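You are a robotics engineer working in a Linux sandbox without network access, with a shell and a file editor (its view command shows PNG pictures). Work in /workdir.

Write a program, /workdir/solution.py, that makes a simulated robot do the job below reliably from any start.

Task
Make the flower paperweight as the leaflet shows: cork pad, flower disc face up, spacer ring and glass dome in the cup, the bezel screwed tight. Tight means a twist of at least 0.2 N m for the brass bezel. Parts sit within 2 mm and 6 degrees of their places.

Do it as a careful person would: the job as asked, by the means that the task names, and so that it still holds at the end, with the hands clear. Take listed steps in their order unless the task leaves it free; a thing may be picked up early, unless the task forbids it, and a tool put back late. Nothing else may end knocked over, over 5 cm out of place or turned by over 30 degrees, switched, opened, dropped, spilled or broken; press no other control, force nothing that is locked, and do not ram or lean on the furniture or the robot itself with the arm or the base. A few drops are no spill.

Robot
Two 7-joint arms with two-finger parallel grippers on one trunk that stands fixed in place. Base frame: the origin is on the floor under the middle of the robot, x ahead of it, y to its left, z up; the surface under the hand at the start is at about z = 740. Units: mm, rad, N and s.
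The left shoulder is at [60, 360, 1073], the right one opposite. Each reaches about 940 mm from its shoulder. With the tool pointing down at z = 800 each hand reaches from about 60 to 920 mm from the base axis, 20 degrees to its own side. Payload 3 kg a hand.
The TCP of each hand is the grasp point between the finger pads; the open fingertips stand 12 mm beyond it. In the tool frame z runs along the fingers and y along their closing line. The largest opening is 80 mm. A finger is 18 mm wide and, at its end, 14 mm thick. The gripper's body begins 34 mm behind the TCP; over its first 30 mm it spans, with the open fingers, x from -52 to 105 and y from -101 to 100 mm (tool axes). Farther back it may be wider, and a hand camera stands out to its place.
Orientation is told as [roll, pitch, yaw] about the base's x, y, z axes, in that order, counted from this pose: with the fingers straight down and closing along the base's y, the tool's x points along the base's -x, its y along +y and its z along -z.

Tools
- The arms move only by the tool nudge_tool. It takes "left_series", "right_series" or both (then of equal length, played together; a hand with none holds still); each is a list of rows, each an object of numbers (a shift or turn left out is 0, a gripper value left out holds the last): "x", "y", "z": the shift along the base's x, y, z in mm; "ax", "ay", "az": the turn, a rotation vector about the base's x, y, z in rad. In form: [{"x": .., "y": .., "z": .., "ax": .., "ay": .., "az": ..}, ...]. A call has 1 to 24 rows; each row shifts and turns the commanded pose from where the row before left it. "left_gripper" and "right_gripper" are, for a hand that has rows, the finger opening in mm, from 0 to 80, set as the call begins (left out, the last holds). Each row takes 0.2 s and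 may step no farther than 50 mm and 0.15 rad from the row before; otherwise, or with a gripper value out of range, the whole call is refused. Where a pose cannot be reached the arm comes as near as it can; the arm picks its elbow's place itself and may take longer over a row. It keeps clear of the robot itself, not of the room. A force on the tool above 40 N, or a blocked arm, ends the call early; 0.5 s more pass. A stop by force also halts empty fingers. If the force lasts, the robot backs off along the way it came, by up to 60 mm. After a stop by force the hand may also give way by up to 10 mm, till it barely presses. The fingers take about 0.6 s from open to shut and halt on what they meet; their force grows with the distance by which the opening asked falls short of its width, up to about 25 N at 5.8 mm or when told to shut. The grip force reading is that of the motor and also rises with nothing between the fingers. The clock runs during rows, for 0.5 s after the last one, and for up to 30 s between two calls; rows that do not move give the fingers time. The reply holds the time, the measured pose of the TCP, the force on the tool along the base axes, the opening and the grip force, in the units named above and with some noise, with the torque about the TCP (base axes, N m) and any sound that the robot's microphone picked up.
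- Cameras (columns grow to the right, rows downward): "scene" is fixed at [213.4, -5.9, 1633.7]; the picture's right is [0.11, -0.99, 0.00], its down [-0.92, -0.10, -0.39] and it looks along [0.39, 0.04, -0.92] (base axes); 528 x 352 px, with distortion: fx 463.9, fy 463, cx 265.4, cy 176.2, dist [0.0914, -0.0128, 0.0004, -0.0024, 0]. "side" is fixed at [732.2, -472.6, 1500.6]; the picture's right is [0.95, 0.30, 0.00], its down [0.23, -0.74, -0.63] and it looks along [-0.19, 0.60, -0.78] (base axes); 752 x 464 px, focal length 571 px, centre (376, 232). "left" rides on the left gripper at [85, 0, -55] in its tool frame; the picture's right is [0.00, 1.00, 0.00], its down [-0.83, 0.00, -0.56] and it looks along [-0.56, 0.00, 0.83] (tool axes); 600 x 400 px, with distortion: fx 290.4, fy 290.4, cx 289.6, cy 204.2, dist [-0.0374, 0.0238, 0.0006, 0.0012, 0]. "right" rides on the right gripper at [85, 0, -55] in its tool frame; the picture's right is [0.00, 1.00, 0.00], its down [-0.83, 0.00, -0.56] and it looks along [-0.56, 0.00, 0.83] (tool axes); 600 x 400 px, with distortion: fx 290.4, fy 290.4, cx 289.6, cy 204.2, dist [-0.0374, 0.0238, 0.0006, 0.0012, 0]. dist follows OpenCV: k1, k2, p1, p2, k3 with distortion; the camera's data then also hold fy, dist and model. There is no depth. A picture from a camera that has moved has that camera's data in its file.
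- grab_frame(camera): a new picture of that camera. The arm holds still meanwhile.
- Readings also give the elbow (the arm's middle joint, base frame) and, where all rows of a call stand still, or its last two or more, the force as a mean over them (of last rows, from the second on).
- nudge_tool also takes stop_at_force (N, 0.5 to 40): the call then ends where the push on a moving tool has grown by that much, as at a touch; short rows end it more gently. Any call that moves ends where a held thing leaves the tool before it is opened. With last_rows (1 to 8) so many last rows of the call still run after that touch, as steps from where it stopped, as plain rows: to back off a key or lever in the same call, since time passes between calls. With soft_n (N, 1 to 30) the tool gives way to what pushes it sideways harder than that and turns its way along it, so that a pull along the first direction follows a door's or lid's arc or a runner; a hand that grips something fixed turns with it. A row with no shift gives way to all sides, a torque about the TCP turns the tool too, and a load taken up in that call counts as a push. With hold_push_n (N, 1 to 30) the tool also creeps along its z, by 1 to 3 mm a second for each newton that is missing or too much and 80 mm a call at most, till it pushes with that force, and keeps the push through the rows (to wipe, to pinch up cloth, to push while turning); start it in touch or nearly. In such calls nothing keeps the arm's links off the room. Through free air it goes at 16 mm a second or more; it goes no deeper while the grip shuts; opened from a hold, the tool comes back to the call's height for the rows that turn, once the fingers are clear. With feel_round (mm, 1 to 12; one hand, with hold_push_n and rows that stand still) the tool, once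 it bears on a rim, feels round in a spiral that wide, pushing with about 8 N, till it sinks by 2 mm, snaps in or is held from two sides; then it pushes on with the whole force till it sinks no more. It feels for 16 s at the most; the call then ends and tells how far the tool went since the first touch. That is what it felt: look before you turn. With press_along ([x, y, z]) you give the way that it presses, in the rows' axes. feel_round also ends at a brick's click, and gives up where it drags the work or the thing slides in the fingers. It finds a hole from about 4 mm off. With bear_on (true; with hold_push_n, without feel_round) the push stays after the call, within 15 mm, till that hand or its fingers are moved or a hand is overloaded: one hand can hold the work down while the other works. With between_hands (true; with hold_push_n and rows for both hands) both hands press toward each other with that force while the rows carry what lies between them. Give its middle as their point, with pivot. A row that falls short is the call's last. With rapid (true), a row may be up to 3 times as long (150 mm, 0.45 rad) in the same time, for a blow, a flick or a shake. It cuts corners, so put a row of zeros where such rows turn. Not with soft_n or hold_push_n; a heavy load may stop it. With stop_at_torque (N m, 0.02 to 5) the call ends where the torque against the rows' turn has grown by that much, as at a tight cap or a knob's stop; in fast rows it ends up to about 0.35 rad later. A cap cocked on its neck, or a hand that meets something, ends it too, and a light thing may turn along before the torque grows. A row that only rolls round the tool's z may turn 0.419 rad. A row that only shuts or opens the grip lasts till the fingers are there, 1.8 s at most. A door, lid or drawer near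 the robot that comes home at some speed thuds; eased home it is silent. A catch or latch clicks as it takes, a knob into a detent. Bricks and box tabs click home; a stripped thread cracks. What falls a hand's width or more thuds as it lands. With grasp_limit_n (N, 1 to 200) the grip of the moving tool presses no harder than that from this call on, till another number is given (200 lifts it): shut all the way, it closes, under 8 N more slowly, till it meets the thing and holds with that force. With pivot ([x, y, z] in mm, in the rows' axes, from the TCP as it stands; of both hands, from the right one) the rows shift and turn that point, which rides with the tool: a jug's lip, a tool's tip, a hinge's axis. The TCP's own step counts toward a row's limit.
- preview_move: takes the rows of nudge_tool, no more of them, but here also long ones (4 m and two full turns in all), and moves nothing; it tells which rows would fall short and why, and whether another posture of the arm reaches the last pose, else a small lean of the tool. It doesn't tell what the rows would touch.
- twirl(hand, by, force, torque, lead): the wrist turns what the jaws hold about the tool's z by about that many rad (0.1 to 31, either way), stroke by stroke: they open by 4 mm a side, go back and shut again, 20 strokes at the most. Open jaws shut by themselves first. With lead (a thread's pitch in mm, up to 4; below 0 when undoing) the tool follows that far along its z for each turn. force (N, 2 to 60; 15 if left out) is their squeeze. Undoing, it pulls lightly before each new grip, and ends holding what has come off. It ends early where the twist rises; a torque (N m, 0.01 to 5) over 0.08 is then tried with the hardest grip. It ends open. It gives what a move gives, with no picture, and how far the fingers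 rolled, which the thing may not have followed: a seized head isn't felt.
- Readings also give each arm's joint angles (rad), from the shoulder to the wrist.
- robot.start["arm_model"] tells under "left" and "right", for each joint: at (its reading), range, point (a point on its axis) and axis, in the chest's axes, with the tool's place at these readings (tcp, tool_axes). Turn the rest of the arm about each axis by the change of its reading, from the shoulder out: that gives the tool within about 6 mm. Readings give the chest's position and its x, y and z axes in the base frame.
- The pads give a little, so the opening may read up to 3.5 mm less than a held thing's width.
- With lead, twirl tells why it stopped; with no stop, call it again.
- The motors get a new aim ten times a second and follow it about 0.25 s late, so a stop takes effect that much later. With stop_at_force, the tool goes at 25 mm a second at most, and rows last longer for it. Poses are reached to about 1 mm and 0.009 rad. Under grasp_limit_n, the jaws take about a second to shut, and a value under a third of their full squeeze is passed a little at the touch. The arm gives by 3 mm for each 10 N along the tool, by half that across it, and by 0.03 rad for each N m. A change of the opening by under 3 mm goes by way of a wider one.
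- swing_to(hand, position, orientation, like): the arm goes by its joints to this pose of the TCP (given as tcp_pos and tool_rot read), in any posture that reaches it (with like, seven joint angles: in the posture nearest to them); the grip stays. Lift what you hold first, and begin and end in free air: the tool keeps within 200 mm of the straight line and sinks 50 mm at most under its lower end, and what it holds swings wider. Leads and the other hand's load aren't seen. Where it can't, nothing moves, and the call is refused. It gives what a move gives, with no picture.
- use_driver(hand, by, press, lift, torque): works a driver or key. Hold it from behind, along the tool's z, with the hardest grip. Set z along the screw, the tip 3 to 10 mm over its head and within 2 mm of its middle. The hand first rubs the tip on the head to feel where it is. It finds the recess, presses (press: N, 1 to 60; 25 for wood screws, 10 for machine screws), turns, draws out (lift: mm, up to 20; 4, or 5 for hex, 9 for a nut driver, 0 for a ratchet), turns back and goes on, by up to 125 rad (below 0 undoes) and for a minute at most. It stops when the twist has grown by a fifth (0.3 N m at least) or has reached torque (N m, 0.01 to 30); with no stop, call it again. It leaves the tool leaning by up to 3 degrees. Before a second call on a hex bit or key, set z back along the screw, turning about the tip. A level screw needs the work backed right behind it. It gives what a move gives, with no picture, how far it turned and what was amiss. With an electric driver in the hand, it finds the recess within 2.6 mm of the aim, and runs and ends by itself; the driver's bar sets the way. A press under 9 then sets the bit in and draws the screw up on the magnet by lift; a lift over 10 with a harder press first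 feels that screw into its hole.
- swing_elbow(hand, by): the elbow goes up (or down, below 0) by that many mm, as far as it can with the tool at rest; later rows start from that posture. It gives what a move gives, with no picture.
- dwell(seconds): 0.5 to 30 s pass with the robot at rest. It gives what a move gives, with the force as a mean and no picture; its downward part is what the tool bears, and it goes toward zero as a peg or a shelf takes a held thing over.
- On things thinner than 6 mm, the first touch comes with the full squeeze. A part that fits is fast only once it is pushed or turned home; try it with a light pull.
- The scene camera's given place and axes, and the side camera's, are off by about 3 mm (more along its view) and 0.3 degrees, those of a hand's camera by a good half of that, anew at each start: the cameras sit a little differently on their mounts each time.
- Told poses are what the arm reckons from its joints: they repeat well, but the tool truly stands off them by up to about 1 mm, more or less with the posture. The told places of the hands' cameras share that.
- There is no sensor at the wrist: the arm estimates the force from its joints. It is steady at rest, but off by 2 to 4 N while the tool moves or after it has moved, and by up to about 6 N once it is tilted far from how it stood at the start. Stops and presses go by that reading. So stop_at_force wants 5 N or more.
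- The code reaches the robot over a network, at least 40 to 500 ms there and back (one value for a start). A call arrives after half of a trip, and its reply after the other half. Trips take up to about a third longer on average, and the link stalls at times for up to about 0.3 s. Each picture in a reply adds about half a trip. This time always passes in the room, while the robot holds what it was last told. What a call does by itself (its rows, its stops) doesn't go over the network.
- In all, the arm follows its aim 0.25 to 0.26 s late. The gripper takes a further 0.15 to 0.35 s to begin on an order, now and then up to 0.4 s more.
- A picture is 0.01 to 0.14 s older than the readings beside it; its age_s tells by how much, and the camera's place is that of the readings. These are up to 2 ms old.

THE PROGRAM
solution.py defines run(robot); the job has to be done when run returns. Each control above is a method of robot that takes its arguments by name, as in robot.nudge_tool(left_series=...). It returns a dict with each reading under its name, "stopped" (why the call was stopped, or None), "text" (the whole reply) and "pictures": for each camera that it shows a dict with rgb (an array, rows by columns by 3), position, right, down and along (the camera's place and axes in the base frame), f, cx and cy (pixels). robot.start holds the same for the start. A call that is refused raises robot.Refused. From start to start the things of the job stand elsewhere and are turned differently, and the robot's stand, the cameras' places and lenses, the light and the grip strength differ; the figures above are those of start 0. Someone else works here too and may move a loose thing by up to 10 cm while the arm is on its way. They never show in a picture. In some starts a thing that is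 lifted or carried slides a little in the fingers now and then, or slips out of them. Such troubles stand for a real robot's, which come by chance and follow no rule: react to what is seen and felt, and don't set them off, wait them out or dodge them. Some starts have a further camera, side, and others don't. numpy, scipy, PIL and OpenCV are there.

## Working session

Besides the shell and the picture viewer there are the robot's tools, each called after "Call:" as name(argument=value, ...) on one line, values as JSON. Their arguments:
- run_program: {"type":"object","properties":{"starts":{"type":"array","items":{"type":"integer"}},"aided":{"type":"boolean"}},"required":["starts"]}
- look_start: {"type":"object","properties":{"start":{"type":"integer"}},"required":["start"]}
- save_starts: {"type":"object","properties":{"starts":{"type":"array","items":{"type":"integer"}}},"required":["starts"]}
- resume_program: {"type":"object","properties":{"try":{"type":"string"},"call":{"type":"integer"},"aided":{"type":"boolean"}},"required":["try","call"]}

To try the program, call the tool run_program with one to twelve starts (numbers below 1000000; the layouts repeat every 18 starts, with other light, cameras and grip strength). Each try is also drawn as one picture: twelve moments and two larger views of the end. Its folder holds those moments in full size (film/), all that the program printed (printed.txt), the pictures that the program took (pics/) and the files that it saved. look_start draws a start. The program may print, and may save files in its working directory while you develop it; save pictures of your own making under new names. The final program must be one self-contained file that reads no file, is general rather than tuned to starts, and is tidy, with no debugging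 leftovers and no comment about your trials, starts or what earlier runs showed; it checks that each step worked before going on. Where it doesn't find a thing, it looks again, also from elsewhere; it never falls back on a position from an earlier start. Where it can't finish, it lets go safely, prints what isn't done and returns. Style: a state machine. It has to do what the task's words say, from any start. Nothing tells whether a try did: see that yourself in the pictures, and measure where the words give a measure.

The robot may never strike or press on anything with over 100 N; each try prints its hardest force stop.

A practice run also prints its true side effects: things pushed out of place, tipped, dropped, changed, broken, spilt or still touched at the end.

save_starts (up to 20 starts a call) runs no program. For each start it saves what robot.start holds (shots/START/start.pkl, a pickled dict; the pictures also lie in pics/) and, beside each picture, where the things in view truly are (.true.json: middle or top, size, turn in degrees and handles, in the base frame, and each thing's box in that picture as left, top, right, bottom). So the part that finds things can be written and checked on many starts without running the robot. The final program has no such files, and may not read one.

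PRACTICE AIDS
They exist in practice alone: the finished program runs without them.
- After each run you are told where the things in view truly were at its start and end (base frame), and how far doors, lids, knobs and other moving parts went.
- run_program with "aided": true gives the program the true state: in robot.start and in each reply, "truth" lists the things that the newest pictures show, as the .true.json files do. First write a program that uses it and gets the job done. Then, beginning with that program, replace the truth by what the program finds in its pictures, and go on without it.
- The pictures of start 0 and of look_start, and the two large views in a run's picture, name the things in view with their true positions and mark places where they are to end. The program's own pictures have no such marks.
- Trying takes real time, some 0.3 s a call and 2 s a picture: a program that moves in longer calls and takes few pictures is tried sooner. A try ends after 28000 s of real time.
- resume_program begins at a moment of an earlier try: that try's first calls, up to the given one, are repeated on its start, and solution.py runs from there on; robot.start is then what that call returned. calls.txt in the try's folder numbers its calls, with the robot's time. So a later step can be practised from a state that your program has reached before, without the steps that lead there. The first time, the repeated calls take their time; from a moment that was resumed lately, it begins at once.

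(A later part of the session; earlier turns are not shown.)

```bash
cd /workdir; wc -l src/*.py; cat build.sh; cat ed.py; cat src/a_head.py src/b_parts.py
```

```text
   23 src/a_head.py
   53 src/b_parts.py
  125 src/c_vis0.py
  426 src/c_vision.py
  179 src/d_hand.py
  222 src/e_bench.py
  578 src/f_job.py
   20 src/z_debug.py
 1626 total
#!/bin/sh
cd /workdir
P="src/a_head.py src/b_parts.py src/c_vision.py src/d_hand.py src/e_bench.py src/f_job.py"
if [ "$1" = final ]; then cat $P | grep -v '#DBG' > solution.py
else cat $P src/z_debug.py $1 > solution.py; fi
python -c "import solution"
def sub(f,*pairs):
    p=f'/workdir/src/{f}.py'; s=open(p).read()
    for a,b in zip(pairs[::2],pairs[1::2]):
        assert s.count(a)==1,(s.count(a),a)
        s=s.replace(a,b)
    open(p,'w').write(s)
"""Assemble the flower paperweight: cork pad, flower disc, spacer ring, glass dome, bezel.

Parts are found with the hand cameras and gripped with the very ends of the fingers, so that
they can be set into the cup's mouth. The bezel is turned by fingertips that press on its top:
the push pins the loose base to the table, and the fingers slip before anything is strained.
Units are mm, rad and N; places are in the robot's base frame.
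"""
from collections import Counter
from copy import copy
from dataclasses import dataclass, replace
from enum import Enum, auto
from itertools import product

import cv2
import numpy as np
from scipy.spatial.transform import Rotation as Rot

UP = np.array([0.0, 0.0, 1.0])
TIP = 12.0  # the fingertips stand this far beyond the TCP
FINGER = 9.0  # half a finger's width
FINGER_THICK = 14.0
TABLE = 740.0  # roughly; the fingers feel for it

# ---------------------------------------------------------------- the kit

REST_TOP, MARBLE_TOP, RIM_TOP = 12.0, 20.0, 35.0  # heights above the table
MARBLE = (-36.0, 84.0, 30.0)  # the base's two ends and half its width, from the cup's axis
LEAF = np.radians(-131.4)  # the leaflet's view from above: the leaf's way, from the name plate's


@dataclass(frozen=True)
class Part:
    """A round thing. Its place is the middle of its foot."""

    name: str
    height: float
    radius: float
    edges: tuple  # circles that show: radius, height, and which half
    colours: tuple  # bands seen from above: inner radius, outer radius, tint
    colours_at: float  # the height of those bands
    grip_width: float = 44.0
    grip_height: float = 0.0  # of the fingertips above the foot
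    squeeze: float = 12.0
    seat: float = 0.0  # of the foot above the cup's rim, once it is set down there
    leeway: float = 1.2  # how far off that seat it may read
    disc: bool = False
    edges_in_cup: tuple = ()  # the circles that still show there
    by_brass: bool = False  # the edges are those of the brass alone


CUP = Part("cup", 0.0, 26.0, ((22.55, 0, "all"), (25.85, 0, "far")), ((22, 26, "brass"), (31, 48, "marble")), 0.0)
CORK = Part("cork pad", 5.0, 22.0, ((21.8, 4.5, "far"), (21.8, 0.5, "near")),
            ((0, 12, "cork"), (12, 19, "cork"), (26, 32, "table")), 4.0, grip_height=1.8, seat=-11.8, disc=True)
FLOWER = Part("flower disc", 2.0, 22.0, ((22, 2.2, "far"), (22, -0.2, "near")),
              ((0, 8, "purple"), (16, 20, "white")), 2.0, grip_height=0.5, seat=-6.8, disc=True)
RING = Part("spacer ring", 3.0, 22.0, ((22, 3, "far"), (22, 0, "near"), (18.9, 3, "near"), (18.9, 0, "far")),
            ((19.5, 21.5, "dark line"), (19.5, 21.5, "grey")), 2.0, grip_height=1.0, seat=-4.8, leeway=1.6, disc=True,
            edges_in_cup=((18.9, 3, "near"), (18.9, 0.45, "far")))
DOME = Part("glass dome", 30.0, 22.0, ((22, 0, "near"), (22, 4, "near"), (19, 4, "near")),
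            ((19, 22.5, "bright line"), (0, 14, "glass"), (27, 33, "table")), 3.0,
            grip_width=38.0, grip_height=6.0, squeeze=200.0, seat=-1.8)
BEZEL = Part("brass bezel", 11.5, 29.5, ((20.2, 11, "all"), (28.5, 11, "far")),
             ((22, 28, "brass"), (0, 12, "table")), 11.0, grip_width=59.0, grip_height=2.0, squeeze=200.0, seat=-2.6, leeway=2.5,
             edges_in_cup=((20.2, 11, "near"), (28.5, 11, "sides")))
ORDER = (CORK, FLOWER, RING, DOME, BEZEL)
OVERTURNED = {  # how the parts that have a wrong way up look then
    FLOWER: replace(FLOWER, colours=((0, 8, "white"), (8, 19, "white"), (26, 32, "table"))),
    DOME: replace(DOME, edges=((22, 30, "far"), (22, 26, "near"), (19, 30, "all")),
                  colours=((19, 22.5, "bright line"), (19.5, 21.5, "grey")), colours_at=30.0, grip_height=20.0),
    BEZEL: replace(BEZEL, edges=((29.2, 11, "far"), (20.2, 2.2, "far")), colours_at=5.0),
}


def both_ways_up(part):
    return (part, OVERTURNED[part]) if part in OVERTURNED else (part,)
```

```bash
cd /workdir; cat src/f_job.py
```

```text
# ---------------------------------------------------------------- the job

VANTAGES = ((555, 170), (680, 170), (560, 340), (460, 170))  # of the left hand; the right one's are mirrored
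VANTAGE_HEIGHT = TABLE + 250.0
PARKED = (450, 450)
MEETING = np.array([520.0, 0.0, TABLE + 240.0])  # where one hand passes a part to the other
STROKE = 1.5  # how far the fingers turn the bezel at a time
SCREWED_DOWN = 5.9  # the bezel's top above the rim
RUN_PUSH, TIGHT_PUSH = 15.0, 28.0
TIGHT = 0.28  # N m: the twist asked for, with a margin for the reading


class State(Enum):
    SURVEY = auto()
    CHOOSE = auto()
    CALIBRATE = auto()
    DRAG = auto()
    PICK = auto()
    PLACE = auto()
    TURN_OVER = auto()
    SET_ASIDE = auto()
    CHECK = auto()
    SWEEP_IN = auto()
    LIFT_OUT = auto()
    ORIENT = auto()
    SCREW = auto()
    UNDO = auto()
    TIGHTEN = auto()
    RECOVER = auto()
    DONE = auto()
    FAILED = auto()


TRIES = {State.SURVEY: 10, State.CHOOSE: 20, State.PICK: 12, State.PLACE: 12, State.ORIENT: 12, State.SCREW: 40, State.UNDO: 2}


class Job:
    """The state machine. Each state is the method of its name, and returns the next state."""

    def __init__(self, robot):
        self.hands = [Hand(robot, "left"), Hand(robot, "right")]
        self.hand = self.hands[0]  # the one at work
        self.bench = Bench()
        self.stance = None
        self.holding = False
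        self.unchecked = False  # the part may be in the cup, but that hasn't been confirmed
        self.lids = []  # the bezel's height before each light stroke
        self.trouble = None

    @property
    def part(self):
        """The part whose turn it is, or None when all are in."""
        return next((part for part in ORDER if part not in self.bench.placed), None)

    def run(self):
        state, visits = State.SURVEY, Counter()
        while state not in (State.DONE, State.FAILED):
            visits[state, self.part] += 1
            if visits[state, self.part] > TRIES.get(state, 6):
                state = self.fail(f"the step {state.name} keeps failing")
                break
            print(state.name, self.part and self.part.name, self.hand.side); self.state = state.name  #DBG
            try:
                state = getattr(self, state.name.lower())()
            except Stopped as stop:
                print(f"Stopped in {state.name}: {stop}")
                state = State.RECOVER
            except (Lost, cv2.error, np.linalg.LinAlgError):
                state = State.SURVEY
        self.withdraw()
        if state is State.DONE:
            print(f"The paperweight is assembled; its bezel is down on its seat and withstands a twist of {TIGHT} N m.")
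        else:
            undone = [f"the {part.name} is not in place" for part in ORDER if part not in self.bench.placed]
            print(f"Not finished, as {self.trouble}: {', '.join(undone + ['the bezel is not tight'])}.")

    def fail(self, trouble):
        self.trouble = trouble
        return State.FAILED

    # ---- moves and looks that the states share

    def park(self, hand):
        place = np.array([PARKED[0], hand.sign * PARKED[1], VANTAGE_HEIGHT])
        if np.linalg.norm(hand.aim - place) > 10:
            self.travel(hand, place, 0.0, 0.0)

    def take(self, hand):
        """Put a hand to work, with the other out of its way."""
        for other in self.hands:
            if other is not hand:
                self.park(other)
        self.hand = hand

    def travel(self, hand, point, yaw, lean, opening=None):
        """Rise, cross the table and go on to the point. A held part is kept low, so it can't fall far."""
        height = HOVER
        if self.holding and hand is self.hand and DOME not in self.bench.placed:
            height = self.bench.cup[2] + 8 + self.part.grip_height
        hand.rise(height)
        end = at_height(point, height) if self.holding and hand is self.hand else point
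        for pose in self.bench.route(hand, end, yaw, lean) if self.bench.leaflet else [np.r_[end, yaw, lean]]:
            hand.move(pose[:3], pose[3], pose[4], opening=opening)
        if end is not point:
            hand.move(point)

    def hover(self, point, stance, opening=None):
        self.take(stance.hand)
        self.travel(stance.hand, at_height(point, HOVER), stance.yaw, stance.lean, opening)

    def see_cup(self, view, span=8.0):
        """Bring the cup's place up to date; false if it isn't where it was."""
        bench, hand = self.bench, self.hand
        depth = 6.0 if not hand.calibrated else 0.0 if DOME in bench.placed else 1.5
        pose = recognise(view, bench.cup_model(), at_height(bench.cup, hand.rim), span, depth)
        if pose is None or abs(pose.place[2] - hand.rim) > depth + 3:
            return False
        bench.cup = pose.place
        if hand.calibrated:
            hand.rim += 0.3 * (pose.place[2] - hand.rim)
        bench.turn = base_turn([view], bench.cup, near=bench.turn)
        return True

    def see_part(self, view, part):
        """Bring a loose part's pose up to date; false if it isn't where it was."""
        known, poses = self.bench.poses[part], []
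        for side in both_ways_up(part):
            pose = recognise(view, side, known.place, 10.0, 3.0 if self.hand.calibrated and not known.leans else 6.0, known.normal)
            if pose and pose.place[2] > TABLE - 6 and (not part.disc or has_colours(view, side, pose.place, pose.normal)):
                poses.append(replace(pose, overturned=side is not part))
        if poses:
            self.bench.note(part, max(poses, key=lambda pose: pose.share), [view])
        return bool(poses)

    def look_twice(self, see):
        """Try a look, and if it shows nothing another from a little farther back."""
        hand = self.hand
        if see(hand.look()):
            return True
        start = hand.aim
        hand.move(start - 25 * direction(hand.bearing(start)))
        found = see(hand.look())
        hand.move(start)
        return found

    def see_held(self, view):
        """The pose of the part in the fingers, which is then left out of the view."""
        hand, part = self.hand, self.part
        pose = recognise(view, part, hand.point - part.grip_height * UP, 6.0, 3.0 if part.disc else 7.5)
        if pose is not None and part is FLOWER:
            pose.overturned = not has_colours(view, part, pose.place, pose.normal)
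            self.bench.leaf = leaf_turn(view, pose.place)
        foot = hand.point - part.grip_height * UP if pose is None else pose.place
        border = (part.radius + 1) * direction(np.arange(24) * np.pi / 12)
        view.hide(np.vstack([foot + border - UP, foot + border + part.height * UP]))
        return pose

    def grips(self, hand):
        return -4.0 < hand.width - self.part.grip_width < 7.0

    def check_grip(self):
        if not self.grips(self.hand):
            raise Stopped(f"the {self.part.name} is not in the fingers")

    def reach_past_prop(self, pose):
        """Bring the fingertips below the middle of a leaning part, edging downhill till they clear what it leans on."""
        hand, bench = self.hand, self.bench
        depth = max(pose.place[2] - 5.0, bench.cup[2] + 1.0 if bench.over_cup(pose.place) else TABLE + 2.0)
        for shift in (3.0, 6.0, 9.0):
            hand.move(at_height(pose.place + shift * direction(pose.downhill), min(hand.aim[2] + 4, HOVER)), step=3.0)
            if hand.feel(depth, beyond=0.0) is None:
                return
            hand.move(hand.aim + UP)

    def let_go(self, opening):
        self.hand.grip(opening)
        self.holding, self.bench.trail = False, [self.hand.point]
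        self.hand.rise(HOVER)

    def resume(self):
        """The state that goes on from what is known now."""
        if self.holding:
            return State.PLACE
        if self.part is None:
            return State.SCREW
        return State.CHECK if self.unchecked else State.CHOOSE

    def withdraw(self):
        """Set down what is held, and take both hands well clear."""
        try:
            if self.holding and self.set_aside() is not State.CHOOSE:
                self.hand.feel(TABLE)
                self.let_go(80.0)
            for hand in sorted(self.hands, key=lambda hand: hand.aim[2]):
                self.park(hand)
        except Stopped as stop:
            print(f"Stopped while withdrawing: {stop}")

    # ---- the states

    def survey(self):
        """Look over the table from above, from more places until the cup and the next part are found."""
        views = []
        for count, (x, y) in enumerate(VANTAGES, 1):
            for hand in sorted(self.hands, key=lambda hand: hand.aim[2]):
                if not (self.holding and hand is self.hand):
                    self.travel(hand, np.array([x, hand.sign * y, VANTAGE_HEIGHT]), 0.0, 0.0, opening=80.0)
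                    views.append(hand.look())
                elif count == 1:
                    self.travel(hand, np.array([x, hand.sign * (y + 110), HOVER]), -0.4 * hand.sign, hand.lean)
                    self.see_held(view := hand.look())
                    views.append(view)
            loose = [part for part in ORDER if part not in self.bench.placed and not (part is self.part and (self.holding or self.unchecked))]
            if count > 1 and self.bench.take_stock(views, loose, self.part, sure=0.1 if count < len(VANTAGES) else 0.04):
                pose = self.bench.poses.get(self.part)
                if pose and self.bench.over_cup(pose.place) and not (pose.leans and pose.place[2] > self.bench.cup[2]):
                    self.unchecked = True
                    del self.bench.poses[self.part]
                return self.resume()
        return self.fail("the base, the leaflet or the next part can't be found")

    def choose(self):
        """Plan the next pick. Hands that will be needed are calibrated first, while the cup is still open."""
        bench = self.bench
        if self.part not in bench.poses:
            return State.SURVEY
        plans = [bench.plan_pick(self.hands, self.part, self.hand)]
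        plans += [bench.plan_pick(self.hands, part) for part in bench.poses if part is not self.part]
        if plans[0] is None:
            return State.DRAG
        for plan in plans[::-1]:
            if plan and not plan.hand.calibrated:
                self.stance = plan
                return State.CALIBRATE
        self.stance = plans[0]
        return State.PICK

    def calibrate(self):
        """Find where the hand's camera really sits, from two turned views of one thing and a touch on the rim."""
        bench, hand = self.bench, self.stance.hand
        for part in [CUP, *(part for part, pose in bench.poses.items() if not (pose.leans or pose.overturned))]:
            place = bench.cup if part is CUP else bench.poses[part].place
            stance = bench.plan_turning([hand], place if part is CUP else at_height(place, HOVER), part, 1.2)
            if stance:
                break
        else:
            hand.calibrated = True
            return self.resume()
        height, equations, seen = TABLE + RIM_TOP if part is CUP else place[2], [], []
        for turn in (0.6, -0.6):
            self.hover(place, replace(stance, yaw=stance.yaw + turn), opening=64.0)
            if not self.look_twice(self.see_cup if part is CUP else lambda view: self.see_part(view, part)):
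                return State.SURVEY
            place = bench.cup if part is CUP else bench.poses[part].place
            equations.append(np.hstack([-hand.rot.as_matrix(), np.eye(3)[:, :2]]))
            seen.append(place - height * UP)
        solution = np.linalg.lstsq(np.vstack(equations), np.concatenate(seen), rcond=None)[0]
        print("   mount", np.round(solution, 2))  #DBG
        if np.linalg.norm(solution[:3]) > 9:
            return State.CALIBRATE
        place[:] = *solution[3:], height
        if part is CUP:
            hand.move(at_height(place, HOVER), opening=RIM_OPENING)
            felt = hand.feel(height + bench.lid)
            hand.rise(HOVER)
            if felt is None or abs(felt - bench.lid - height) > 4:
                return State.CALIBRATE
            solution[2] += felt - bench.lid - height
            place[2] = hand.rim = felt - bench.lid
        hand.mount, hand.calibrated = solution[:3], True
        return self.resume()

    def drag(self):
        """Slide a part that the open fingers can't get round to freer table, under the shut fingertips."""
        place = self.bench.poses[self.part].place
        shift, stance = self.bench.plan_drag(self.hands, self.part)
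        if stance is None:
            return self.fail(f"no hand can get at the {self.part.name}")
        self.hover(place - tips_from_grip(stance.yaw, stance.lean), stance, opening=0.0)
        hand, rest = self.hand, self.hand.force
        if hand.feel(place[2] + self.part.height, beyond=self.part.height + 4) is not None:
            hand.press(5.0, rest)
            hand.send(hand.rows_to(hand.aim + shift, step=4.0))
        return State.SURVEY

    def pick(self):
        bench, part, hand = self.bench, self.part, self.stance.hand
        self.hover(bench.poses[part].place, self.stance, opening_for(part))
        faces_away = bench.poses[part].leans and np.cos(hand.yaw - bench.poses[part].downhill) > 0
        if not self.look_twice(lambda view: self.see_part(view, part) or faces_away):
            return State.SURVEY
        stance = bench.plan_pick(self.hands, part, hand)
        if stance is None or stance.hand is not hand:
            return State.CHOOSE
        pose = bench.poses[part]
        print("   stance", round(stance.yaw, 2), stance.lean, round(stance.cost, 1), round(hand.stretch(pose.place, stance.yaw, stance.lean)))  #DBG
        self.hover(pose.place, stance)
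        floor = pose.place[2] - REST_TOP * (part in bench.rails)
        grip_height = both_ways_up(part)[pose.overturned].grip_height
        felt = None if pose.leans else hand.feel(max(floor, TABLE), beyond=9.0 if floor < TABLE + 6 else 4.0)
        if pose.leans:
            self.reach_past_prop(pose)
        elif felt is not None and felt > max(floor, TABLE) + 3:
            bench.blocked.append((pose.place, stance.yaw))
            hand.rise(HOVER)
            return State.CHOOSE
        elif felt is not None:
            hand.settle(pose.place + (felt - floor + grip_height) * UP, (0.8, 0.8, 0.25 if part.disc else 0.6))
        hand.grip(0.0, grasp_limit_n=part.squeeze)
        print("   grip", hand.width)  #DBG
        self.holding = True
        self.check_grip()
        del bench.poses[part]
        if felt is None:
            return State.SET_ASIDE
        return State.TURN_OVER if pose.overturned else State.PLACE

    def turn_over(self):
        """Pass the part between two hands that point at each other, so that it ends the other way up."""
        part, giver = self.part, self.hand
        taker = next(hand for hand in self.hands if hand is not giver)
        leans = {giver: giver.lean, taker: 0.0}

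        def face(hand, gap, tipped=True, step=35.0):
            hand.move(MEETING + [0.0, hand.sign * gap, 0.0], np.pi / 4, leans[hand], step, tip=-hand.sign * np.pi / 2 * tipped)

        giver.rise(MEETING[2])
        taker.grip(80.0)
        try:
            for hand in (giver, taker):
                face(hand, 200.0, tipped=False)
                face(hand, 200.0)
            face(giver, 0.0)
            self.check_grip()
            face(taker, 35.0)
            face(taker, part.grip_height + OVERTURNED[part].grip_height - part.height - 5.0, step=8.0)
            taker.grip(0.0, grasp_limit_n=part.squeeze)
            if self.grips(taker):
                giver.grip(80.0)
                self.hand = taker
            else:
                taker.grip(80.0)
        finally:
            for tipped, hand in product((True, False), (taker, giver)):
                if np.linalg.norm(hand.tipped) > 0.1:
                    face(hand, 200.0, tipped)
        return State.SET_ASIDE

    def place(self):
        bench, part, hand = self.bench, self.part, self.hand
        stance = bench.plan_place(hand, part)
        if stance is None:
            return State.SET_ASIDE
        yaw_before = hand.yaw
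        self.hover(bench.cup, stance)
        bench.leaf += hand.yaw - yaw_before
        self.check_grip()
        view = hand.look()
        held = self.see_held(view)
        if held is None or held.tilt > 0.12 or held.overturned:
            return State.SET_ASIDE
        if not self.see_cup(view):
            return State.SURVEY
        offset = np.maximum(hand.point - held.place, [-np.inf, -np.inf, part.grip_height])  # a part only slides downward
        print("   offset", np.round(offset, 2), "base", round(np.degrees(bench.turn), 1), "leaf", round(np.degrees(wrap(bench.leaf - LEAF)), 1))  #DBG
        yaw = hand.yaw
        if part is FLOWER:
            turn = min(bench.flower_turns(bench.leaf), key=abs)
            if abs(turn) > 0.15:
                return State.PLACE
            yaw, offset, bench.leaf = yaw + turn, attitude(turn).apply(offset), bench.leaf + turn
        target = bench.cup + offset
        clear = DOME.seat + DOME.height + 3 if part is BEZEL else 2.5
        hand.move(at_height(target, HOVER), yaw)
        hand.settle(at_height(target, max(target[2], bench.cup[2]) + clear), (0.3, 0.3, 1.5))
        expected = bench.cup[2] if part.disc else target[2] + part.seat
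        felt = hand.feel(expected)
        print("   above expected", felt and round(felt - expected, 2))  #DBG
        self.check_grip()
        if felt is None or felt > expected + (4.0 if part.disc else 1.3):
            hand.rise(HOVER)
            return State.PLACE
        self.unchecked = True
        self.let_go(2 * part.radius + 9)
        return State.CHECK

    def set_aside(self):
        """Leave the held part on bare table, to be taken afresh or by the other hand."""
        bench, part, hand = self.bench, self.part, self.hand
        spot, stance = bench.plan_spot(self.hands, hand, part)
        if stance is None:
            return self.fail(f"there is no room to set the {part.name} down")
        yaw_before = hand.yaw
        self.hover(spot, stance)
        bench.leaf += hand.yaw - yaw_before
        self.check_grip()
        view = hand.look()
        self.see_held(view)
        seen = view.sees(view.project(CHART + TABLE * UP)) & (np.linalg.norm((CHART - spot)[..., :2], axis=-1) < part.radius + 12)
        if bare_table([view])[seen].mean() < 0.9:
            bench.bare[seen] = False
            return State.SET_ASIDE
        hand.feel(TABLE + part.radius, beyond=part.radius + 9)
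        self.let_go(opening_for(part))
        bench.note(part, Pose(spot, UP, 1.0), [])
        return State.CHOOSE

    def check(self):
        """Make sure that the part lies flat on its seat."""
        bench, part = self.bench, self.part
        stance = bench.plan_turning([hand for hand in self.hands if hand.calibrated], bench.cup, CUP, 0.0)
        if bench.over_cup(self.hand.aim, 10.0):
            stance = Stance(self.hand, self.hand.yaw, self.hand.lean, 0.0)
        if stance is None:
            return self.fail("no hand reaches the cup")
        self.hover(bench.cup, stance, opening=64.0)
        hand, view = self.hand, self.hand.look()
        if part.disc:
            self.see_cup(view, span=4.0)
        seat = bench.cup + part.seat * UP
        if not part.edges_in_cup:
            hand.move(at_height(seat, HOVER), opening=0.0)
            felt = hand.feel(seat[2] + part.height)
            hand.rise(HOVER)
            above = -np.inf if felt is None else felt - seat[2] - part.height
        else:
            pose = recognise(view, replace(part, edges=part.edges_in_cup, by_brass=part is BEZEL), seat, 4.0, 0.0)
            above = -np.inf if pose is None else np.linalg.norm(pose.place - seat)
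        print("   above seat", round(above, 2))  #DBG
        if abs(above) < part.leeway:
            return State.ORIENT if part is FLOWER else self.accept()
        lying = recognise(view, part, bench.cup, 16.0, 3.0) if above > 0 or part.edges_in_cup else None
        if lying and not has_colours(view, part, lying.place):
            lying = None
        if above > 0 or lying:
            bench.poses[part] = lying or Pose(bench.cup.copy(), UP, 0.0)
            return State.SWEEP_IN if part.disc else State.LIFT_OUT
        self.unchecked = False
        return State.SURVEY

    def accept(self):
        bench, part = self.bench, self.part
        if part is BEZEL:
            bench.lid = part.seat + part.height
        bench.placed.append(part)
        bench.poses.pop(part, None)
        self.unchecked, bench.trail = False, []
        return self.resume()

    def orient(self):
        """Turn the flower disc where it lies, under fingertips that rest lightly on it, till it is as the leaflet shows."""
        bench, hand = self.bench, self.hand
        hand.grip(64.0)
        view = hand.look()
        if not self.see_cup(view):
            raise Lost
        seat = bench.cup + FLOWER.seat * UP
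        if not has_colours(view, FLOWER, seat):
            return self.fail("the flower disc lies face down in the cup")
        turn = min(bench.flower_turns(leaf_turn(view, seat)), key=abs)
        print("   leaf off", round(np.degrees(turn), 1))  #DBG
        turn = np.clip(1.25 * turn, -STROKE, STROKE)  # the disc lags behind the fingers
        stance = bench.plan_turning([hand], bench.cup, CUP, abs(turn))
        if abs(turn) < 0.07 or stance is None:
            return self.accept()
        centred = bench.cup - tips_from_grip(stance.yaw, stance.lean)
        self.hover(centred, replace(stance, yaw=stance.yaw - turn / 2), opening=6.0)
        hand.settle(at_height(centred, bench.cup[2] + 2), (0.5, 0.5, 1.5))
        rest = hand.force
        if hand.feel(seat[2] + FLOWER.height) is not None:
            hand.press(8.0, rest)
            hand.turn(turn, 0.06)
        hand.rise(HOVER)
        return State.ORIENT

    def sweep_in(self):
        """Push a disc that is caught on the rim to the middle, with fingers that close just over the rim."""
        bench, part, hand = self.bench, self.part, self.hand
        offset = at_height(bench.poses.pop(part).place - bench.cup, 0.0)
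        across = np.arctan2(offset[1], offset[0]) + np.pi / 2
        for wanted, start in ((across, bench.cup + offset / 2), (across + np.pi / 2, bench.cup)):
            askew = abs(wrap(2 * (YAWS - wanted))) / 2
            stance = cheapest(best_yaw(hand, lean, bench.effort(hand, bench.cup, lean, 80.0, CUP) + 8 * askew) for lean in LEANS)
            if stance is None:
                return self.fail("no hand reaches the cup")
            self.hover(start, stance, opening=80.0)
            if not hand.lower(bench.cup[2] + 3, gently=False):
                hand.settle(start + 0.6 * UP, (1.0, 1.0, 0.3))
                hand.move(bench.cup + 0.6 * UP, step=3.0)
                hand.grip(2 * part.radius - 8, grasp_limit_n=5.0)
            self.let_go(80.0)
        return State.CHECK

    def lift_out(self):
        """Take hold of a dome or bezel that sits askew on the cup, to set it down anew."""
        bench, part, hand = self.bench, self.part, self.hand
        stance = bench.plan_place(hand, part)
        if stance is None:
            return self.fail("no hand reaches the cup")
        self.hover(bench.poses.pop(part).place, stance, opening=80.0)
        hand.feel(bench.cup[2] + part.grip_height, beyond=0.0)
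        hand.grip(0.0, grasp_limit_n=part.squeeze)
        self.holding, self.unchecked = True, False
        self.check_grip()
        return State.PLACE

    def stroke(self, push, turn, twist=None):
        """Press the fingertips on the bezel and turn them; true if they meet the given twist."""
        bench = self.bench
        if not bench.over_cup(self.hand.aim, 8.0) or self.hand.aim[2] > HOVER - 5:
            self.stance = bench.plan_turning([hand for hand in self.hands if hand.calibrated], bench.cup + bench.lid * UP, CUP, STROKE)
            if self.stance is None:
                raise Stopped("no hand can turn the bezel")
            self.hover(bench.cup, replace(self.stance, yaw=self.stance.yaw - turn / 2), opening=64.0)
            if not self.look_twice(self.see_cup):
                raise Lost
            self.hand.move(at_height(bench.cup, HOVER), opening=RIM_OPENING)
            if self.hand.lower(bench.cup[2] + bench.lid + 5, gently=False):
                raise Lost
        else:
            self.hand.move(self.hand.aim, self.stance.yaw - turn / 2, self.stance.lean)
            self.see_cup(self.hand.look(), span=3.0)
        hand, top = self.hand, bench.cup + bench.lid * UP
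        hand.send(hand.rows_to(top + 2.0 * UP) + [hand.STILL] * 3)
        rest = hand.force
        felt = hand.feel(top[2])
        if felt is None:
            raise Lost
        bench.lid = felt - bench.cup[2]
        if bench.lid < SCREWED_DOWN / 2:
            bench.placed.remove(BEZEL)
            bench.lid = 0.0
            raise Lost
        hand.press(push, rest)
        f0, t0, y0 = hand.force - rest, hand.twist, hand.yaw  #DBG
        met = hand.turn(turn, 0.125 if push < TIGHT_PUSH else 0.04, twist)
        print("   lid", round(bench.lid, 2), f0, t0, "->", hand.force - rest, hand.twist, twist, met, round(hand.yaw - y0, 2), "base", np.round(bench.cup, 1), round(np.degrees(bench.turn), 1))  #DBG
        hand.send(hand.rows_to(at_height(bench.cup, felt + 5), step=5.0))
        return met

    def screw(self):
        """One stroke with a light push, till the bezel is down on the dome's flange."""
        self.stroke(RUN_PUSH, -STROKE)
        self.lids.append(self.bench.lid)
        stalled = len(self.lids) > 4 and self.lids[-5] - self.lids[-1] < 0.5
        return State.TIGHTEN if stalled or self.bench.lid < SCREWED_DOWN + 0.4 else State.SCREW

    def undo(self):
        """The bezel has stopped short of its seat: turn it back, so that the thread can take anew."""
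        for _ in range(3):
            self.stroke(TIGHT_PUSH, STROKE)
        self.lids.clear()
        return State.SCREW

    def tighten(self):
        """One stroke with a hard push, and a second one that has to meet the full twist."""
        self.stroke(TIGHT_PUSH, -STROKE)
        if not self.stroke(TIGHT_PUSH, -STROKE / 2, TIGHT):
            return State.TIGHTEN
        return State.DONE if self.bench.lid < SCREWED_DOWN + 1.5 else State.UNDO

    def recover(self):
        """After a stop: see whether the part is still held, get clear, and look again."""
        hand = self.hand
        trail = np.linspace(hand.point, hand.came_from, 1 + round(np.linalg.norm((hand.point - hand.came_from)[:2]) / 100))
        hand.send([hand.STILL] * 3)
        if self.holding and not self.grips(hand):
            self.holding, self.bench.trail = False, trail
            print("   fell at", np.round(trail).tolist(), hand.width)  #DBG
            self.unchecked = self.bench.over_cup(hand.point, 60.0)
            hand.grip(opening_for(self.part))
        hand.rise(HOVER)
        return self.resume() if self.holding or self.unchecked or self.part is None else State.SURVEY


def run(robot):
    Job(robot).run()
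```

```bash
cd /workdir; cat src/d_hand.py src/e_bench.py
```

```text
# ---------------------------------------------------------------- the arms


class Stopped(Exception):
    """A move ended early or fell short."""


class Lost(Exception):
    """A thing is not where it was."""


def attitude(yaw, lean=0.0):
    """The tool's turn from straight down; with lean the fingers point away from the camera's side."""
    return Rot.from_euler("xyz", [0.0, -lean, yaw])


def tips_from_grip(yaw, lean):
    """From the grip point to the middle of the fingertips: leaning fingers grip near their low edge."""
    return 5.0 * ramp(lean, 0.0, 0.1) * direction(yaw) + FINGER * np.sin(abs(lean)) * UP


class Hand:
    """One arm, steered by a yaw, a lean and its grip point, which is level with the fingers' lowest edge."""

    STILL = {"x": 0.0}

    def __init__(self, robot, side):
        self.robot, self.side = robot, side
        self.sign = 1.0 if side == "left" else -1.0
        self.shoulder = np.add(robot.start["chest position"], robot.start["arm_model"][side]["point"][0])
        self.mount = np.zeros(3)  # how far the camera sits from its told place, in the tool's axes
        self.rim = TABLE + RIM_TOP  # the cup's height as this arm reckons it
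        self.calibrated = False
        self.yaw = self.lean = 0.0
        self.tipped = np.zeros(3)  # a turn on top of yaw and lean, for pointing sideways
        self.read(robot.start)
        self.resync()
        self.came_from = self.point  # where the last call began

    def read(self, reply):
        def reading(name):
            return np.array(reply[f"{self.side}_{name}"], float)

        self.rot = Rot.from_euler("xyz", reading("tool_rot"))
        self.tips = reading("tcp_pos") - TIP * self.rot.apply(UP)
        self.force, self.width = reading("ft_force"), float(reading("width"))
        self.twist = reading("ft_torque")[2]  #DBG
        self.stopped = reply.get("stopped")

    @property
    def point(self):
        return self.tips - Rot.from_rotvec(self.tipped).apply(tips_from_grip(self.yaw, self.lean))

    def resync(self):
        _, pitch, yaw = self.rot.as_euler("xyz")
        self.yaw, self.lean = self.yaw + wrap(yaw - self.yaw), -pitch
        self.tipped = (self.rot * attitude(self.yaw, self.lean).inv()).as_rotvec()
        self.aim, self.aim_rot = self.point, self.rot

    def bearing(self, point):
        return np.arctan2(point[1] - self.shoulder[1], point[0] - self.shoulder[0])

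    def stretch(self, point, yaw, lean):
        """The distance from the shoulder to the wrist; the arm is straight at 719."""
        axis = np.cos(lean) * UP - np.sin(lean) * direction(yaw)
        gap = self.shoulder - (point + tips_from_grip(yaw, lean) + 219.0 * axis)
        return np.hypot(np.linalg.norm(np.cross(gap, axis), axis=-1) - 88.0, (gap * axis).sum(-1))

    def reaches(self, point, yaw, lean):
        wrist = self.sign * (yaw - self.bearing(point))
        return (self.stretch(point, yaw, lean) < 701) & (wrist > -3.4) & (wrist < 1.6)

    def rows_to(self, point, yaw=None, lean=None, step=35.0, tip=0.0):
        """The rows that lead straight to a pose; tip turns all of it about the base's x."""
        start = np.r_[self.aim, self.yaw, self.lean, self.tipped]
        end = np.r_[point, self.yaw if yaw is None else yaw, self.lean if lean is None else lean, tip, 0, 0]
        length, turn, tipping = map(np.linalg.norm, np.split(end - start, (3, 5)))
        poses = np.linspace(start, end, 1 + int(max(1, np.ceil(length / step), np.ceil((turn + tipping) / 0.13))))
        tipped = Rot.from_rotvec(poses[:, 5:])
        rots = tipped * Rot.concatenate([attitude(*pose[3:5]) for pose in poses])
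        tcps = poses[:, :3] + tipped.apply([tips_from_grip(*pose[3:5]) for pose in poses]) + TIP * rots.apply(UP)
        self.aim, (self.yaw, self.lean), self.tipped, self.aim_rot = end[:3], end[3:5], end[5:], rots[-1]
        steps = np.hstack([np.diff(tcps, axis=0), (rots[1:] * rots[:-1].inv()).as_rotvec()])
        return [dict(zip(("x", "y", "z", "ax", "ay", "az"), row)) for row in steps.tolist()]

    def send(self, rows, opening=None, **options):
        if opening is not None:
            options[f"{self.side}_gripper"] = float(opening)
        for k in range(0, len(rows), 24):
            self.came_from = self.point
            try:
                self.read(self.robot.nudge_tool(**{f"{self.side}_series": rows[k:k + 24]}, **options))
            except self.robot.Refused as refusal:
                self.stopped = f"refused: {refusal}"
            if self.stopped:
                self.resync()
                raise Stopped(self.stopped)

    def move(self, point, yaw=None, lean=None, step=35.0, opening=None, tip=0.0):
        """Go straight through free air, and make sure of having arrived."""
        for _ in range(2):
            self.send(self.rows_to(point, yaw, lean, step, tip) + [self.STILL], opening)
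            off, turned = np.linalg.norm(self.point - point), (self.rot * self.aim_rot.inv()).magnitude()
            if off < 3.5 and turned < 0.03:
                return
            print("   again", np.round(self.point - point, 1), np.round((self.rot * self.aim_rot.inv()).as_rotvec(), 3))  #DBG
            yaw, lean, opening = self.yaw, self.lean, None
            self.resync()
        raise Stopped(f"the {self.side} hand fell short")

    def rise(self, z, step=35.0):
        if self.aim[2] < z - 1:
            self.send(self.rows_to(at_height(self.aim, min(self.aim[2] + 6, z)), step=3.0) + self.rows_to(at_height(self.aim, z), step=step))

    def grip(self, opening, **options):
        self.send([self.STILL], opening, **options)

    def settle(self, point, within, hop=3.0):
        """Hop onto a place till the reading agrees; the joints don't follow very small steps."""
        aim = np.array(point, float)
        for _ in range(5):
            self.send(self.rows_to(aim + hop * UP) + [self.STILL] + self.rows_to(aim, step=1.5) + [self.STILL] * 2)
            error = self.point - point
            if (np.abs(error) <= within).all():
                break
            aim -= 0.7 * np.clip(error, -1.5, 1.5)
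        print("   settle", _, np.round(error, 2), np.round((self.rot * self.aim_rot.inv()).as_rotvec(), 3))  #DBG

    def lower(self, z, gently=True):
        """Go down to z; true if something was met on the way."""
        line = self.aim, self.aim_rot, self.yaw, self.lean, self.tipped
        try:
            self.send(self.rows_to(at_height(self.aim, z), step=1.0 if gently else 5.0), stop_at_force=5.0 if gently else 9.0)
        except Stopped as stop:
            if "as much as was asked" not in str(stop):
                raise
            _, self.aim_rot, self.yaw, self.lean, self.tipped = line
            self.aim = at_height(line[0], self.point[2])
            return True
        return False

    def feel(self, expected, beyond=9.0):
        """The height at which something is met, gently over the last stretch; None if nothing is."""
        if self.aim[2] > expected + 6 and self.lower(expected + 4, gently=False):
            self.send(self.rows_to(self.aim + 4 * UP))
            expected, beyond = self.aim[2] - 4, 9.0
        if not self.lower(expected - beyond):
            return None
        print("   felt", np.round(self.point, 2), self.force)  #DBG
        return self.point[2]

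    def press(self, push, rest):
        """From a touch, build up a downward push, easing the sideways load that comes with it."""
        for _ in range(1 + int(push / 8)):
            load = self.force - rest
            shift = np.r_[np.clip(0.2 * load[:2], -2, 2), np.clip(0.3 * (load[2] - push), -5, 5)]
            self.send(self.rows_to(self.aim + shift, step=2.0) + [self.STILL] * 3)

    def turn(self, turn, step, twist=None):
        """Turn about the upright by steps; with a twist given, true as soon as that is met."""
        yaws = self.yaw + np.linspace(0, turn, int(np.ceil(abs(turn) / step)) + 1)[1:]
        try:
            self.send([row for yaw in yaws for row in self.rows_to(self.aim, yaw)], **({"stop_at_torque": twist} if twist else {}))
        except Stopped as stop:
            if "torque grew" not in str(stop):
                raise
            return True
        return False

    def look(self):
        picture = self.robot.grab_frame(camera=self.side)["pictures"][self.side]
        fingers = [[(x * (9 + 3 * root), side * (self.width / 2 + y * (16 + 17 * root)), 46 * root)
                    for x, y, root in product((-1, 1), (0, 1), (0, 1))] for side in (-1, 1)]
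        view = View(picture, self.rot.apply(self.mount))
        for corners in fingers:
            view.hide(self.tips + self.rot.apply(corners))
        return view


# ---------------------------------------------------------------- planning

HOVER = TABLE + 77.0  # fingertips at this height pass over everything but the leaflet
YAWS = np.radians(np.arange(-250.0, 250.0, 2.5))
LEANS = (0.0, 0.1, 0.18, 0.26, 0.34)
BODY = np.array(list(product((-105.0, 52.0), (-101.0, 101.0), (46.0,))))  # the gripper's low corners: ahead, left, up
LEAFLET_SLOPE = 0.55  # it leans back by at least this much for each mm of height
DRAG = 35.0  # how far a part is slid out of a tight corner
RIM_OPENING = 47.0  # the fingertips then clear the dome and stand on the rim or the bezel


@dataclass
class Stance:
    hand: Hand
    yaw: float
    lean: float
    cost: float


def opening_for(part):
    return min(2 * part.radius + 20, 80.0)


def cheapest(stances):
    return min((stance for stance in stances if np.isfinite(stance.cost)), key=lambda stance: stance.cost, default=None)


def best_yaw(hand, lean, costs):
    k = np.argmin(costs)
    return Stance(hand, YAWS[k], lean, costs[k])


class Bench:
    """What is known of the table, and where a hand fits in among the things on it."""

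    def __init__(self):
        self.leaflet = None  # the way it faces away, and its distance
        self.bare = None  # the chart of bare table
        self.cup = None  # the middle of the rim
        self.turn = None  # the way from the cup to the name plate
        self.poses = {}  # of the loose parts
        self.rails = {}  # their direction, under the discs that lie on the rest
        self.leaf = 0.0  # the way that the flower's leaf points
        self.blocked = []  # places and yaws where the fingers met something
        self.trail = []  # places where the part whose turn it is may have left the fingers
        self.placed = []
        self.lid = 0.0  # the bezel's top above the rim

    def take_stock(self, views, loose, needed, sure):
        """Find everything anew in these views; false if the leaflet, the cup or the needed part is missing."""
        self.leaflet = leaflet_foot(views) or self.leaflet
        if self.leaflet is None:
            return False
        allowed = CHART @ self.leaflet[0] < self.leaflet[1] - 15
        self.bare = bare_table(views) & allowed
        cup, score = search(views, self.cup_model(), {TABLE + RIM_TOP: allowed})
        print("   cup", cup and np.round(cup.place), round(score, 3), "leaflet", self.leaflet[1])  #DBG
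        if score < 0.3 * sure:
            return False
        self.cup = cup.place if self.cup is None else at_height(cup.place, self.cup[2])
        self.turn = base_turn(views, cup.place)
        self.poses.clear()
        along, across, _ = np.moveaxis((CHART - self.cup) @ attitude(self.turn).as_matrix(), -1, 0)
        off_marble = np.max([MARBLE[0] - along, along - MARBLE[1], abs(across) - MARBLE[2]], 0)
        over_cup = np.hypot(along, across) < CUP.radius
        allowed &= off_marble > 0
        floors = {TABLE: allowed, TABLE + REST_TOP: allowed, TABLE + MARBLE_TOP: (off_marble < 5) & ~over_cup, TABLE + RIM_TOP: over_cup}
        for part in loose:
            if part is needed:
                pose, score = search_any_way(views, part, floors, self.trail)
            else:
                pose, score = search(views, part, {TABLE + REST_TOP * part.disc: allowed})
            print("  ", part.name, pose and np.round(pose.place), round(score, 3))  #DBG
            if score > (sure if part is needed else 0.08):
                self.note(part, pose, views)
        return needed in self.poses or needed not in loose

    def note(self, part, pose, views):
        self.poses[part] = pose
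        self.rails.pop(part, None)
        if views and part.disc and abs(pose.place[2] - TABLE - REST_TOP) < 4 and not pose.leans:
            self.rails[part] = rest_turn(views, pose.place)
        if views and part is FLOWER:
            self.leaf = leaf_turn(min(views, key=lambda view: np.linalg.norm(view.pos - pose.place)), pose.place)

    def cup_model(self):
        """The cup as it looks with what is in it now."""
        if BEZEL in self.placed:
            return replace(CUP, edges=((20.2, self.lid - 0.5, "near"), (28.5, self.lid - 0.5, "sides")), by_brass=True)
        if DOME in self.placed:
            return replace(CUP, edges=((22.55, 0, "near"), (25.85, 0, "sides")), by_brass=True)
        return CUP

    def over_cup(self, place, within=30.0):
        return np.linalg.norm((place - self.cup)[:2]) < within

    def obstacles(self, but):
        """The middle of the top and the radius of each upright cylinder that is in the way."""
        for part, pose in self.poses.items():
            if part is not but:
                yield pose.place + part.height * UP, part.radius
        if but is not CUP:
            yield self.cup, CUP.radius
            for along, across in product(np.linspace(MARBLE[0] + 10, MARBLE[1] - 10, 6), (10 - MARBLE[2], 0.0, MARBLE[2] - 10)):
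                yield self.cup + attitude(self.turn).apply([along, across, MARBLE_TOP - RIM_TOP]), 13.0
            if DOME in self.placed:
                yield self.cup + (DOME.seat + DOME.height) * UP, DOME.grip_width / 2

    def fits(self, hand, point, yaw, lean, opening=80.0, but=None):
        """Whether the hand can stand there without touching anything; yaw may be an array."""
        ahead = np.cos(lean) * direction(yaw) + np.sin(lean) * UP
        left = direction(yaw + np.pi / 2)
        axes = np.stack([ahead, left, np.cross(ahead, left)], -2)
        tips = point + tips_from_grip(yaw, lean)
        shut, span = but.grip_width / 2 - 3 if but else 0.0, opening / 2 + FINGER_THICK
        corners = tips[..., None, :] + np.vstack([BODY, list(product((-FINGER, FINGER), (-span, span), (0,)))]) @ axes
        away, distance = self.leaflet
        fits = hand.reaches(point, yaw, lean) & (corners @ away < distance - 12 + LEAFLET_SLOPE * (corners[..., 2] - TABLE)).all(-1)
        for top, radius in self.obstacles(but):
            x, y, z = np.moveaxis((axes @ (top - tips)[..., None])[..., 0], -1, 0)
            under_body = (x > BODY[:, 0].min() - radius) & (x < BODY[:, 0].max() + radius) & (abs(y) < BODY[:, 1].max() + radius)
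            by_fingers = np.hypot(np.maximum(abs(x) - FINGER, 0), abs(y) - np.clip(abs(y), shut, span + 0.4 * np.maximum(z, 0))) < radius + 2
            fits &= ~(under_body & (z + radius * np.sin(lean) > BODY[0, 2] - 4)) & ~(by_fingers & (top[2] > point[2] + 2))
        return fits

    def effort(self, hand, point, lean, opening, but, yaw=YAWS):
        """What each yaw costs there: infinite where the hand doesn't fit."""
        cost = 12 * lean + 0.3 * abs(yaw - hand.bearing(point)) + 1.5 * ramp(hand.stretch(point, yaw, lean), 675, 701)
        return np.where(self.fits(hand, point, yaw, lean, opening, but), cost, np.inf)

    def pick_effort(self, hand, part, lean):
        pose = self.poses[part]
        opening = opening_for(part)
        point = pose.place + part.grip_height * UP
        if pose.leans:  # the fingers feel their way down past what it leans on
            point = at_height(point + 6 * direction(pose.downhill), max(point[2], TABLE + MARBLE_TOP))
        cost = self.effort(hand, point, lean, opening, part)
        prints = np.array(list(product((-FINGER, 0, FINGER), np.outer((-1, 1), opening / 2 + np.array([0, 7, 14])).ravel())))
        prints = point + prints[:, :1] * direction(YAWS)[:, None] + prints[:, 1:] * direction(YAWS + np.pi / 2)[:, None]
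        cost += 2 * (1 - charted(self.bare, prints).mean(-1))
        if pose.leans:  # best with the camera on the side that it faces
            askew = abs(wrap(2 * (YAWS - pose.downhill))) / 2
            cost += np.where(askew < np.radians(17), 10 * askew + 20 * lean + 8 * (np.cos(YAWS - pose.downhill) > 0), np.inf)
        elif part in self.rails:
            askew = abs(wrap(2 * (YAWS - self.rails[part]))) / 2
            cost += np.where(askew < np.radians(17), 2 * askew, np.inf)
        for place, yaw in self.blocked:
            if np.linalg.norm((place - pose.place)[:2]) < 10:
                cost += 8 * (np.cos(2 * (YAWS - yaw)) > 0.5)
        return cost

    def place_effort(self, hand, part, lean, yaw=YAWS):
        return self.effort(hand, self.cup, lean, opening_for(part), CUP, yaw)

    def flower_turns(self, leaf):
        """The turns, either way round, that bring the leaf to where the leaflet shows it."""
        return wrap(self.turn + LEAF - leaf) + 2 * np.pi * np.arange(-1, 2)

    def plan_pick(self, hands, part, at_work=None):
        """The best stance for taking the part; one that can go on to the cup is worth much more."""
        stances = []
        for hand, lean in product(hands, LEANS):
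            if self.poses[part].leans or self.poses[part].overturned:
                onward = 0.0
            elif part is FLOWER:
                onward = np.min([self.place_effort(hand, part, lean, YAWS + turn) for turn in self.flower_turns(self.leaf)], 0)
            else:
                onward = self.place_effort(hand, part, lean).min()
            cost = self.pick_effort(hand, part, lean) + np.minimum(onward, 12.0) + 1.5 * (hand is not at_work)
            stances.append(best_yaw(hand, lean, cost))
        return cheapest(stances)

    def plan_place(self, hand, part):
        """The stance in which the hand can set what it holds into the cup, or None."""
        if part is FLOWER:
            return cheapest(Stance(hand, yaw, hand.lean, self.place_effort(hand, part, hand.lean, yaw))
                            for yaw in hand.yaw + self.flower_turns(self.leaf))
        return cheapest([best_yaw(hand, hand.lean, self.place_effort(hand, part, hand.lean) + 0.4 * abs(YAWS - hand.yaw))])

    def plan_turning(self, hands, point, but, sweep):
        """A stance from which the hand can turn by half the sweep either way."""
        halves = np.linspace(-sweep / 2, sweep / 2, 7)
        return cheapest(best_yaw(hand, lean, np.max([self.effort(hand, point, lean, 64.0, but, YAWS + half) for half in halves], 0))
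                        for hand, lean in product(hands, LEANS))

    def plan_drag(self, hands, part):
        """The shift that brings the part to the barest table, and a stance for shut fingers all along it."""
        place, ways = self.poses[part].place, direction(np.arange(24) * np.pi / 12)
        room = charted(self.bare, place + DRAG * ways[:, None] + (part.radius + 4) * ways).mean(-1)
        shift = DRAG * ways[np.argmax(room - 0.1 * ways @ self.leaflet[0])]
        return shift, cheapest(best_yaw(hand, lean, sum(self.effort(hand, point, lean, 0.0, part) for point in (place, place + shift)))
                               for hand, lean in product(hands, LEANS))

    def plan_spot(self, hands, hand, part):
        """A bare spot where the hand can leave the part, and from which a hand can take it to the cup."""
        taker = cheapest(best_yaw(other, lean, self.place_effort(other, part, lean)) for other, lean in product(hands, LEANS))
        room = cv2.distanceTransform(self.bare.astype(np.uint8), cv2.DIST_L2, 5)[::5, ::5] * CELL
        spots = CHART[::5, ::5] + TABLE * UP
        for top, radius in self.obstacles(part):
            room = np.minimum(room, np.linalg.norm((spots - top)[..., :2], axis=-1) - radius)
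        detour = np.linalg.norm(spots - hand.aim, axis=-1) + np.linalg.norm(spots - self.cup, axis=-1)
        cost = np.where(room > part.radius + 15, detour - 8 * np.minimum(room, part.radius + 35), np.inf)
        for k in np.argsort(cost, axis=None)[:np.isfinite(cost).sum()]:
            spot = spots.reshape(-1, 3)[k]
            if taker and taker.hand.stretch(spot, taker.hand.bearing(spot), 0.0) > 680:
                continue
            stance = cheapest([best_yaw(hand, hand.lean, self.effort(hand, spot, hand.lean, opening_for(part), part) + 0.4 * abs(YAWS - hand.yaw))])
            if stance:
                return spot, stance
        return None, None

    def route(self, hand, point, yaw, lean):
        """Waypoints to a pose: straight there, or by way of the near side where that is in the way."""
        start, end = np.r_[hand.aim, hand.yaw, hand.lean], np.r_[point, yaw, lean]
        for retreat in (0.0, 60.0, 120.0, 180.0):
            back = np.r_[-retreat * self.leaflet[0], 0, 0]
            poses = np.linspace(start + back, end + back, 12)[1:-1]
            if all(self.fits(hand, at_height(pose, max(pose[2], HOVER)), pose[3], pose[4], but=CUP) for pose in poses):
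                return [start + back, end + back, end] if retreat else [end]
        return [end]
```

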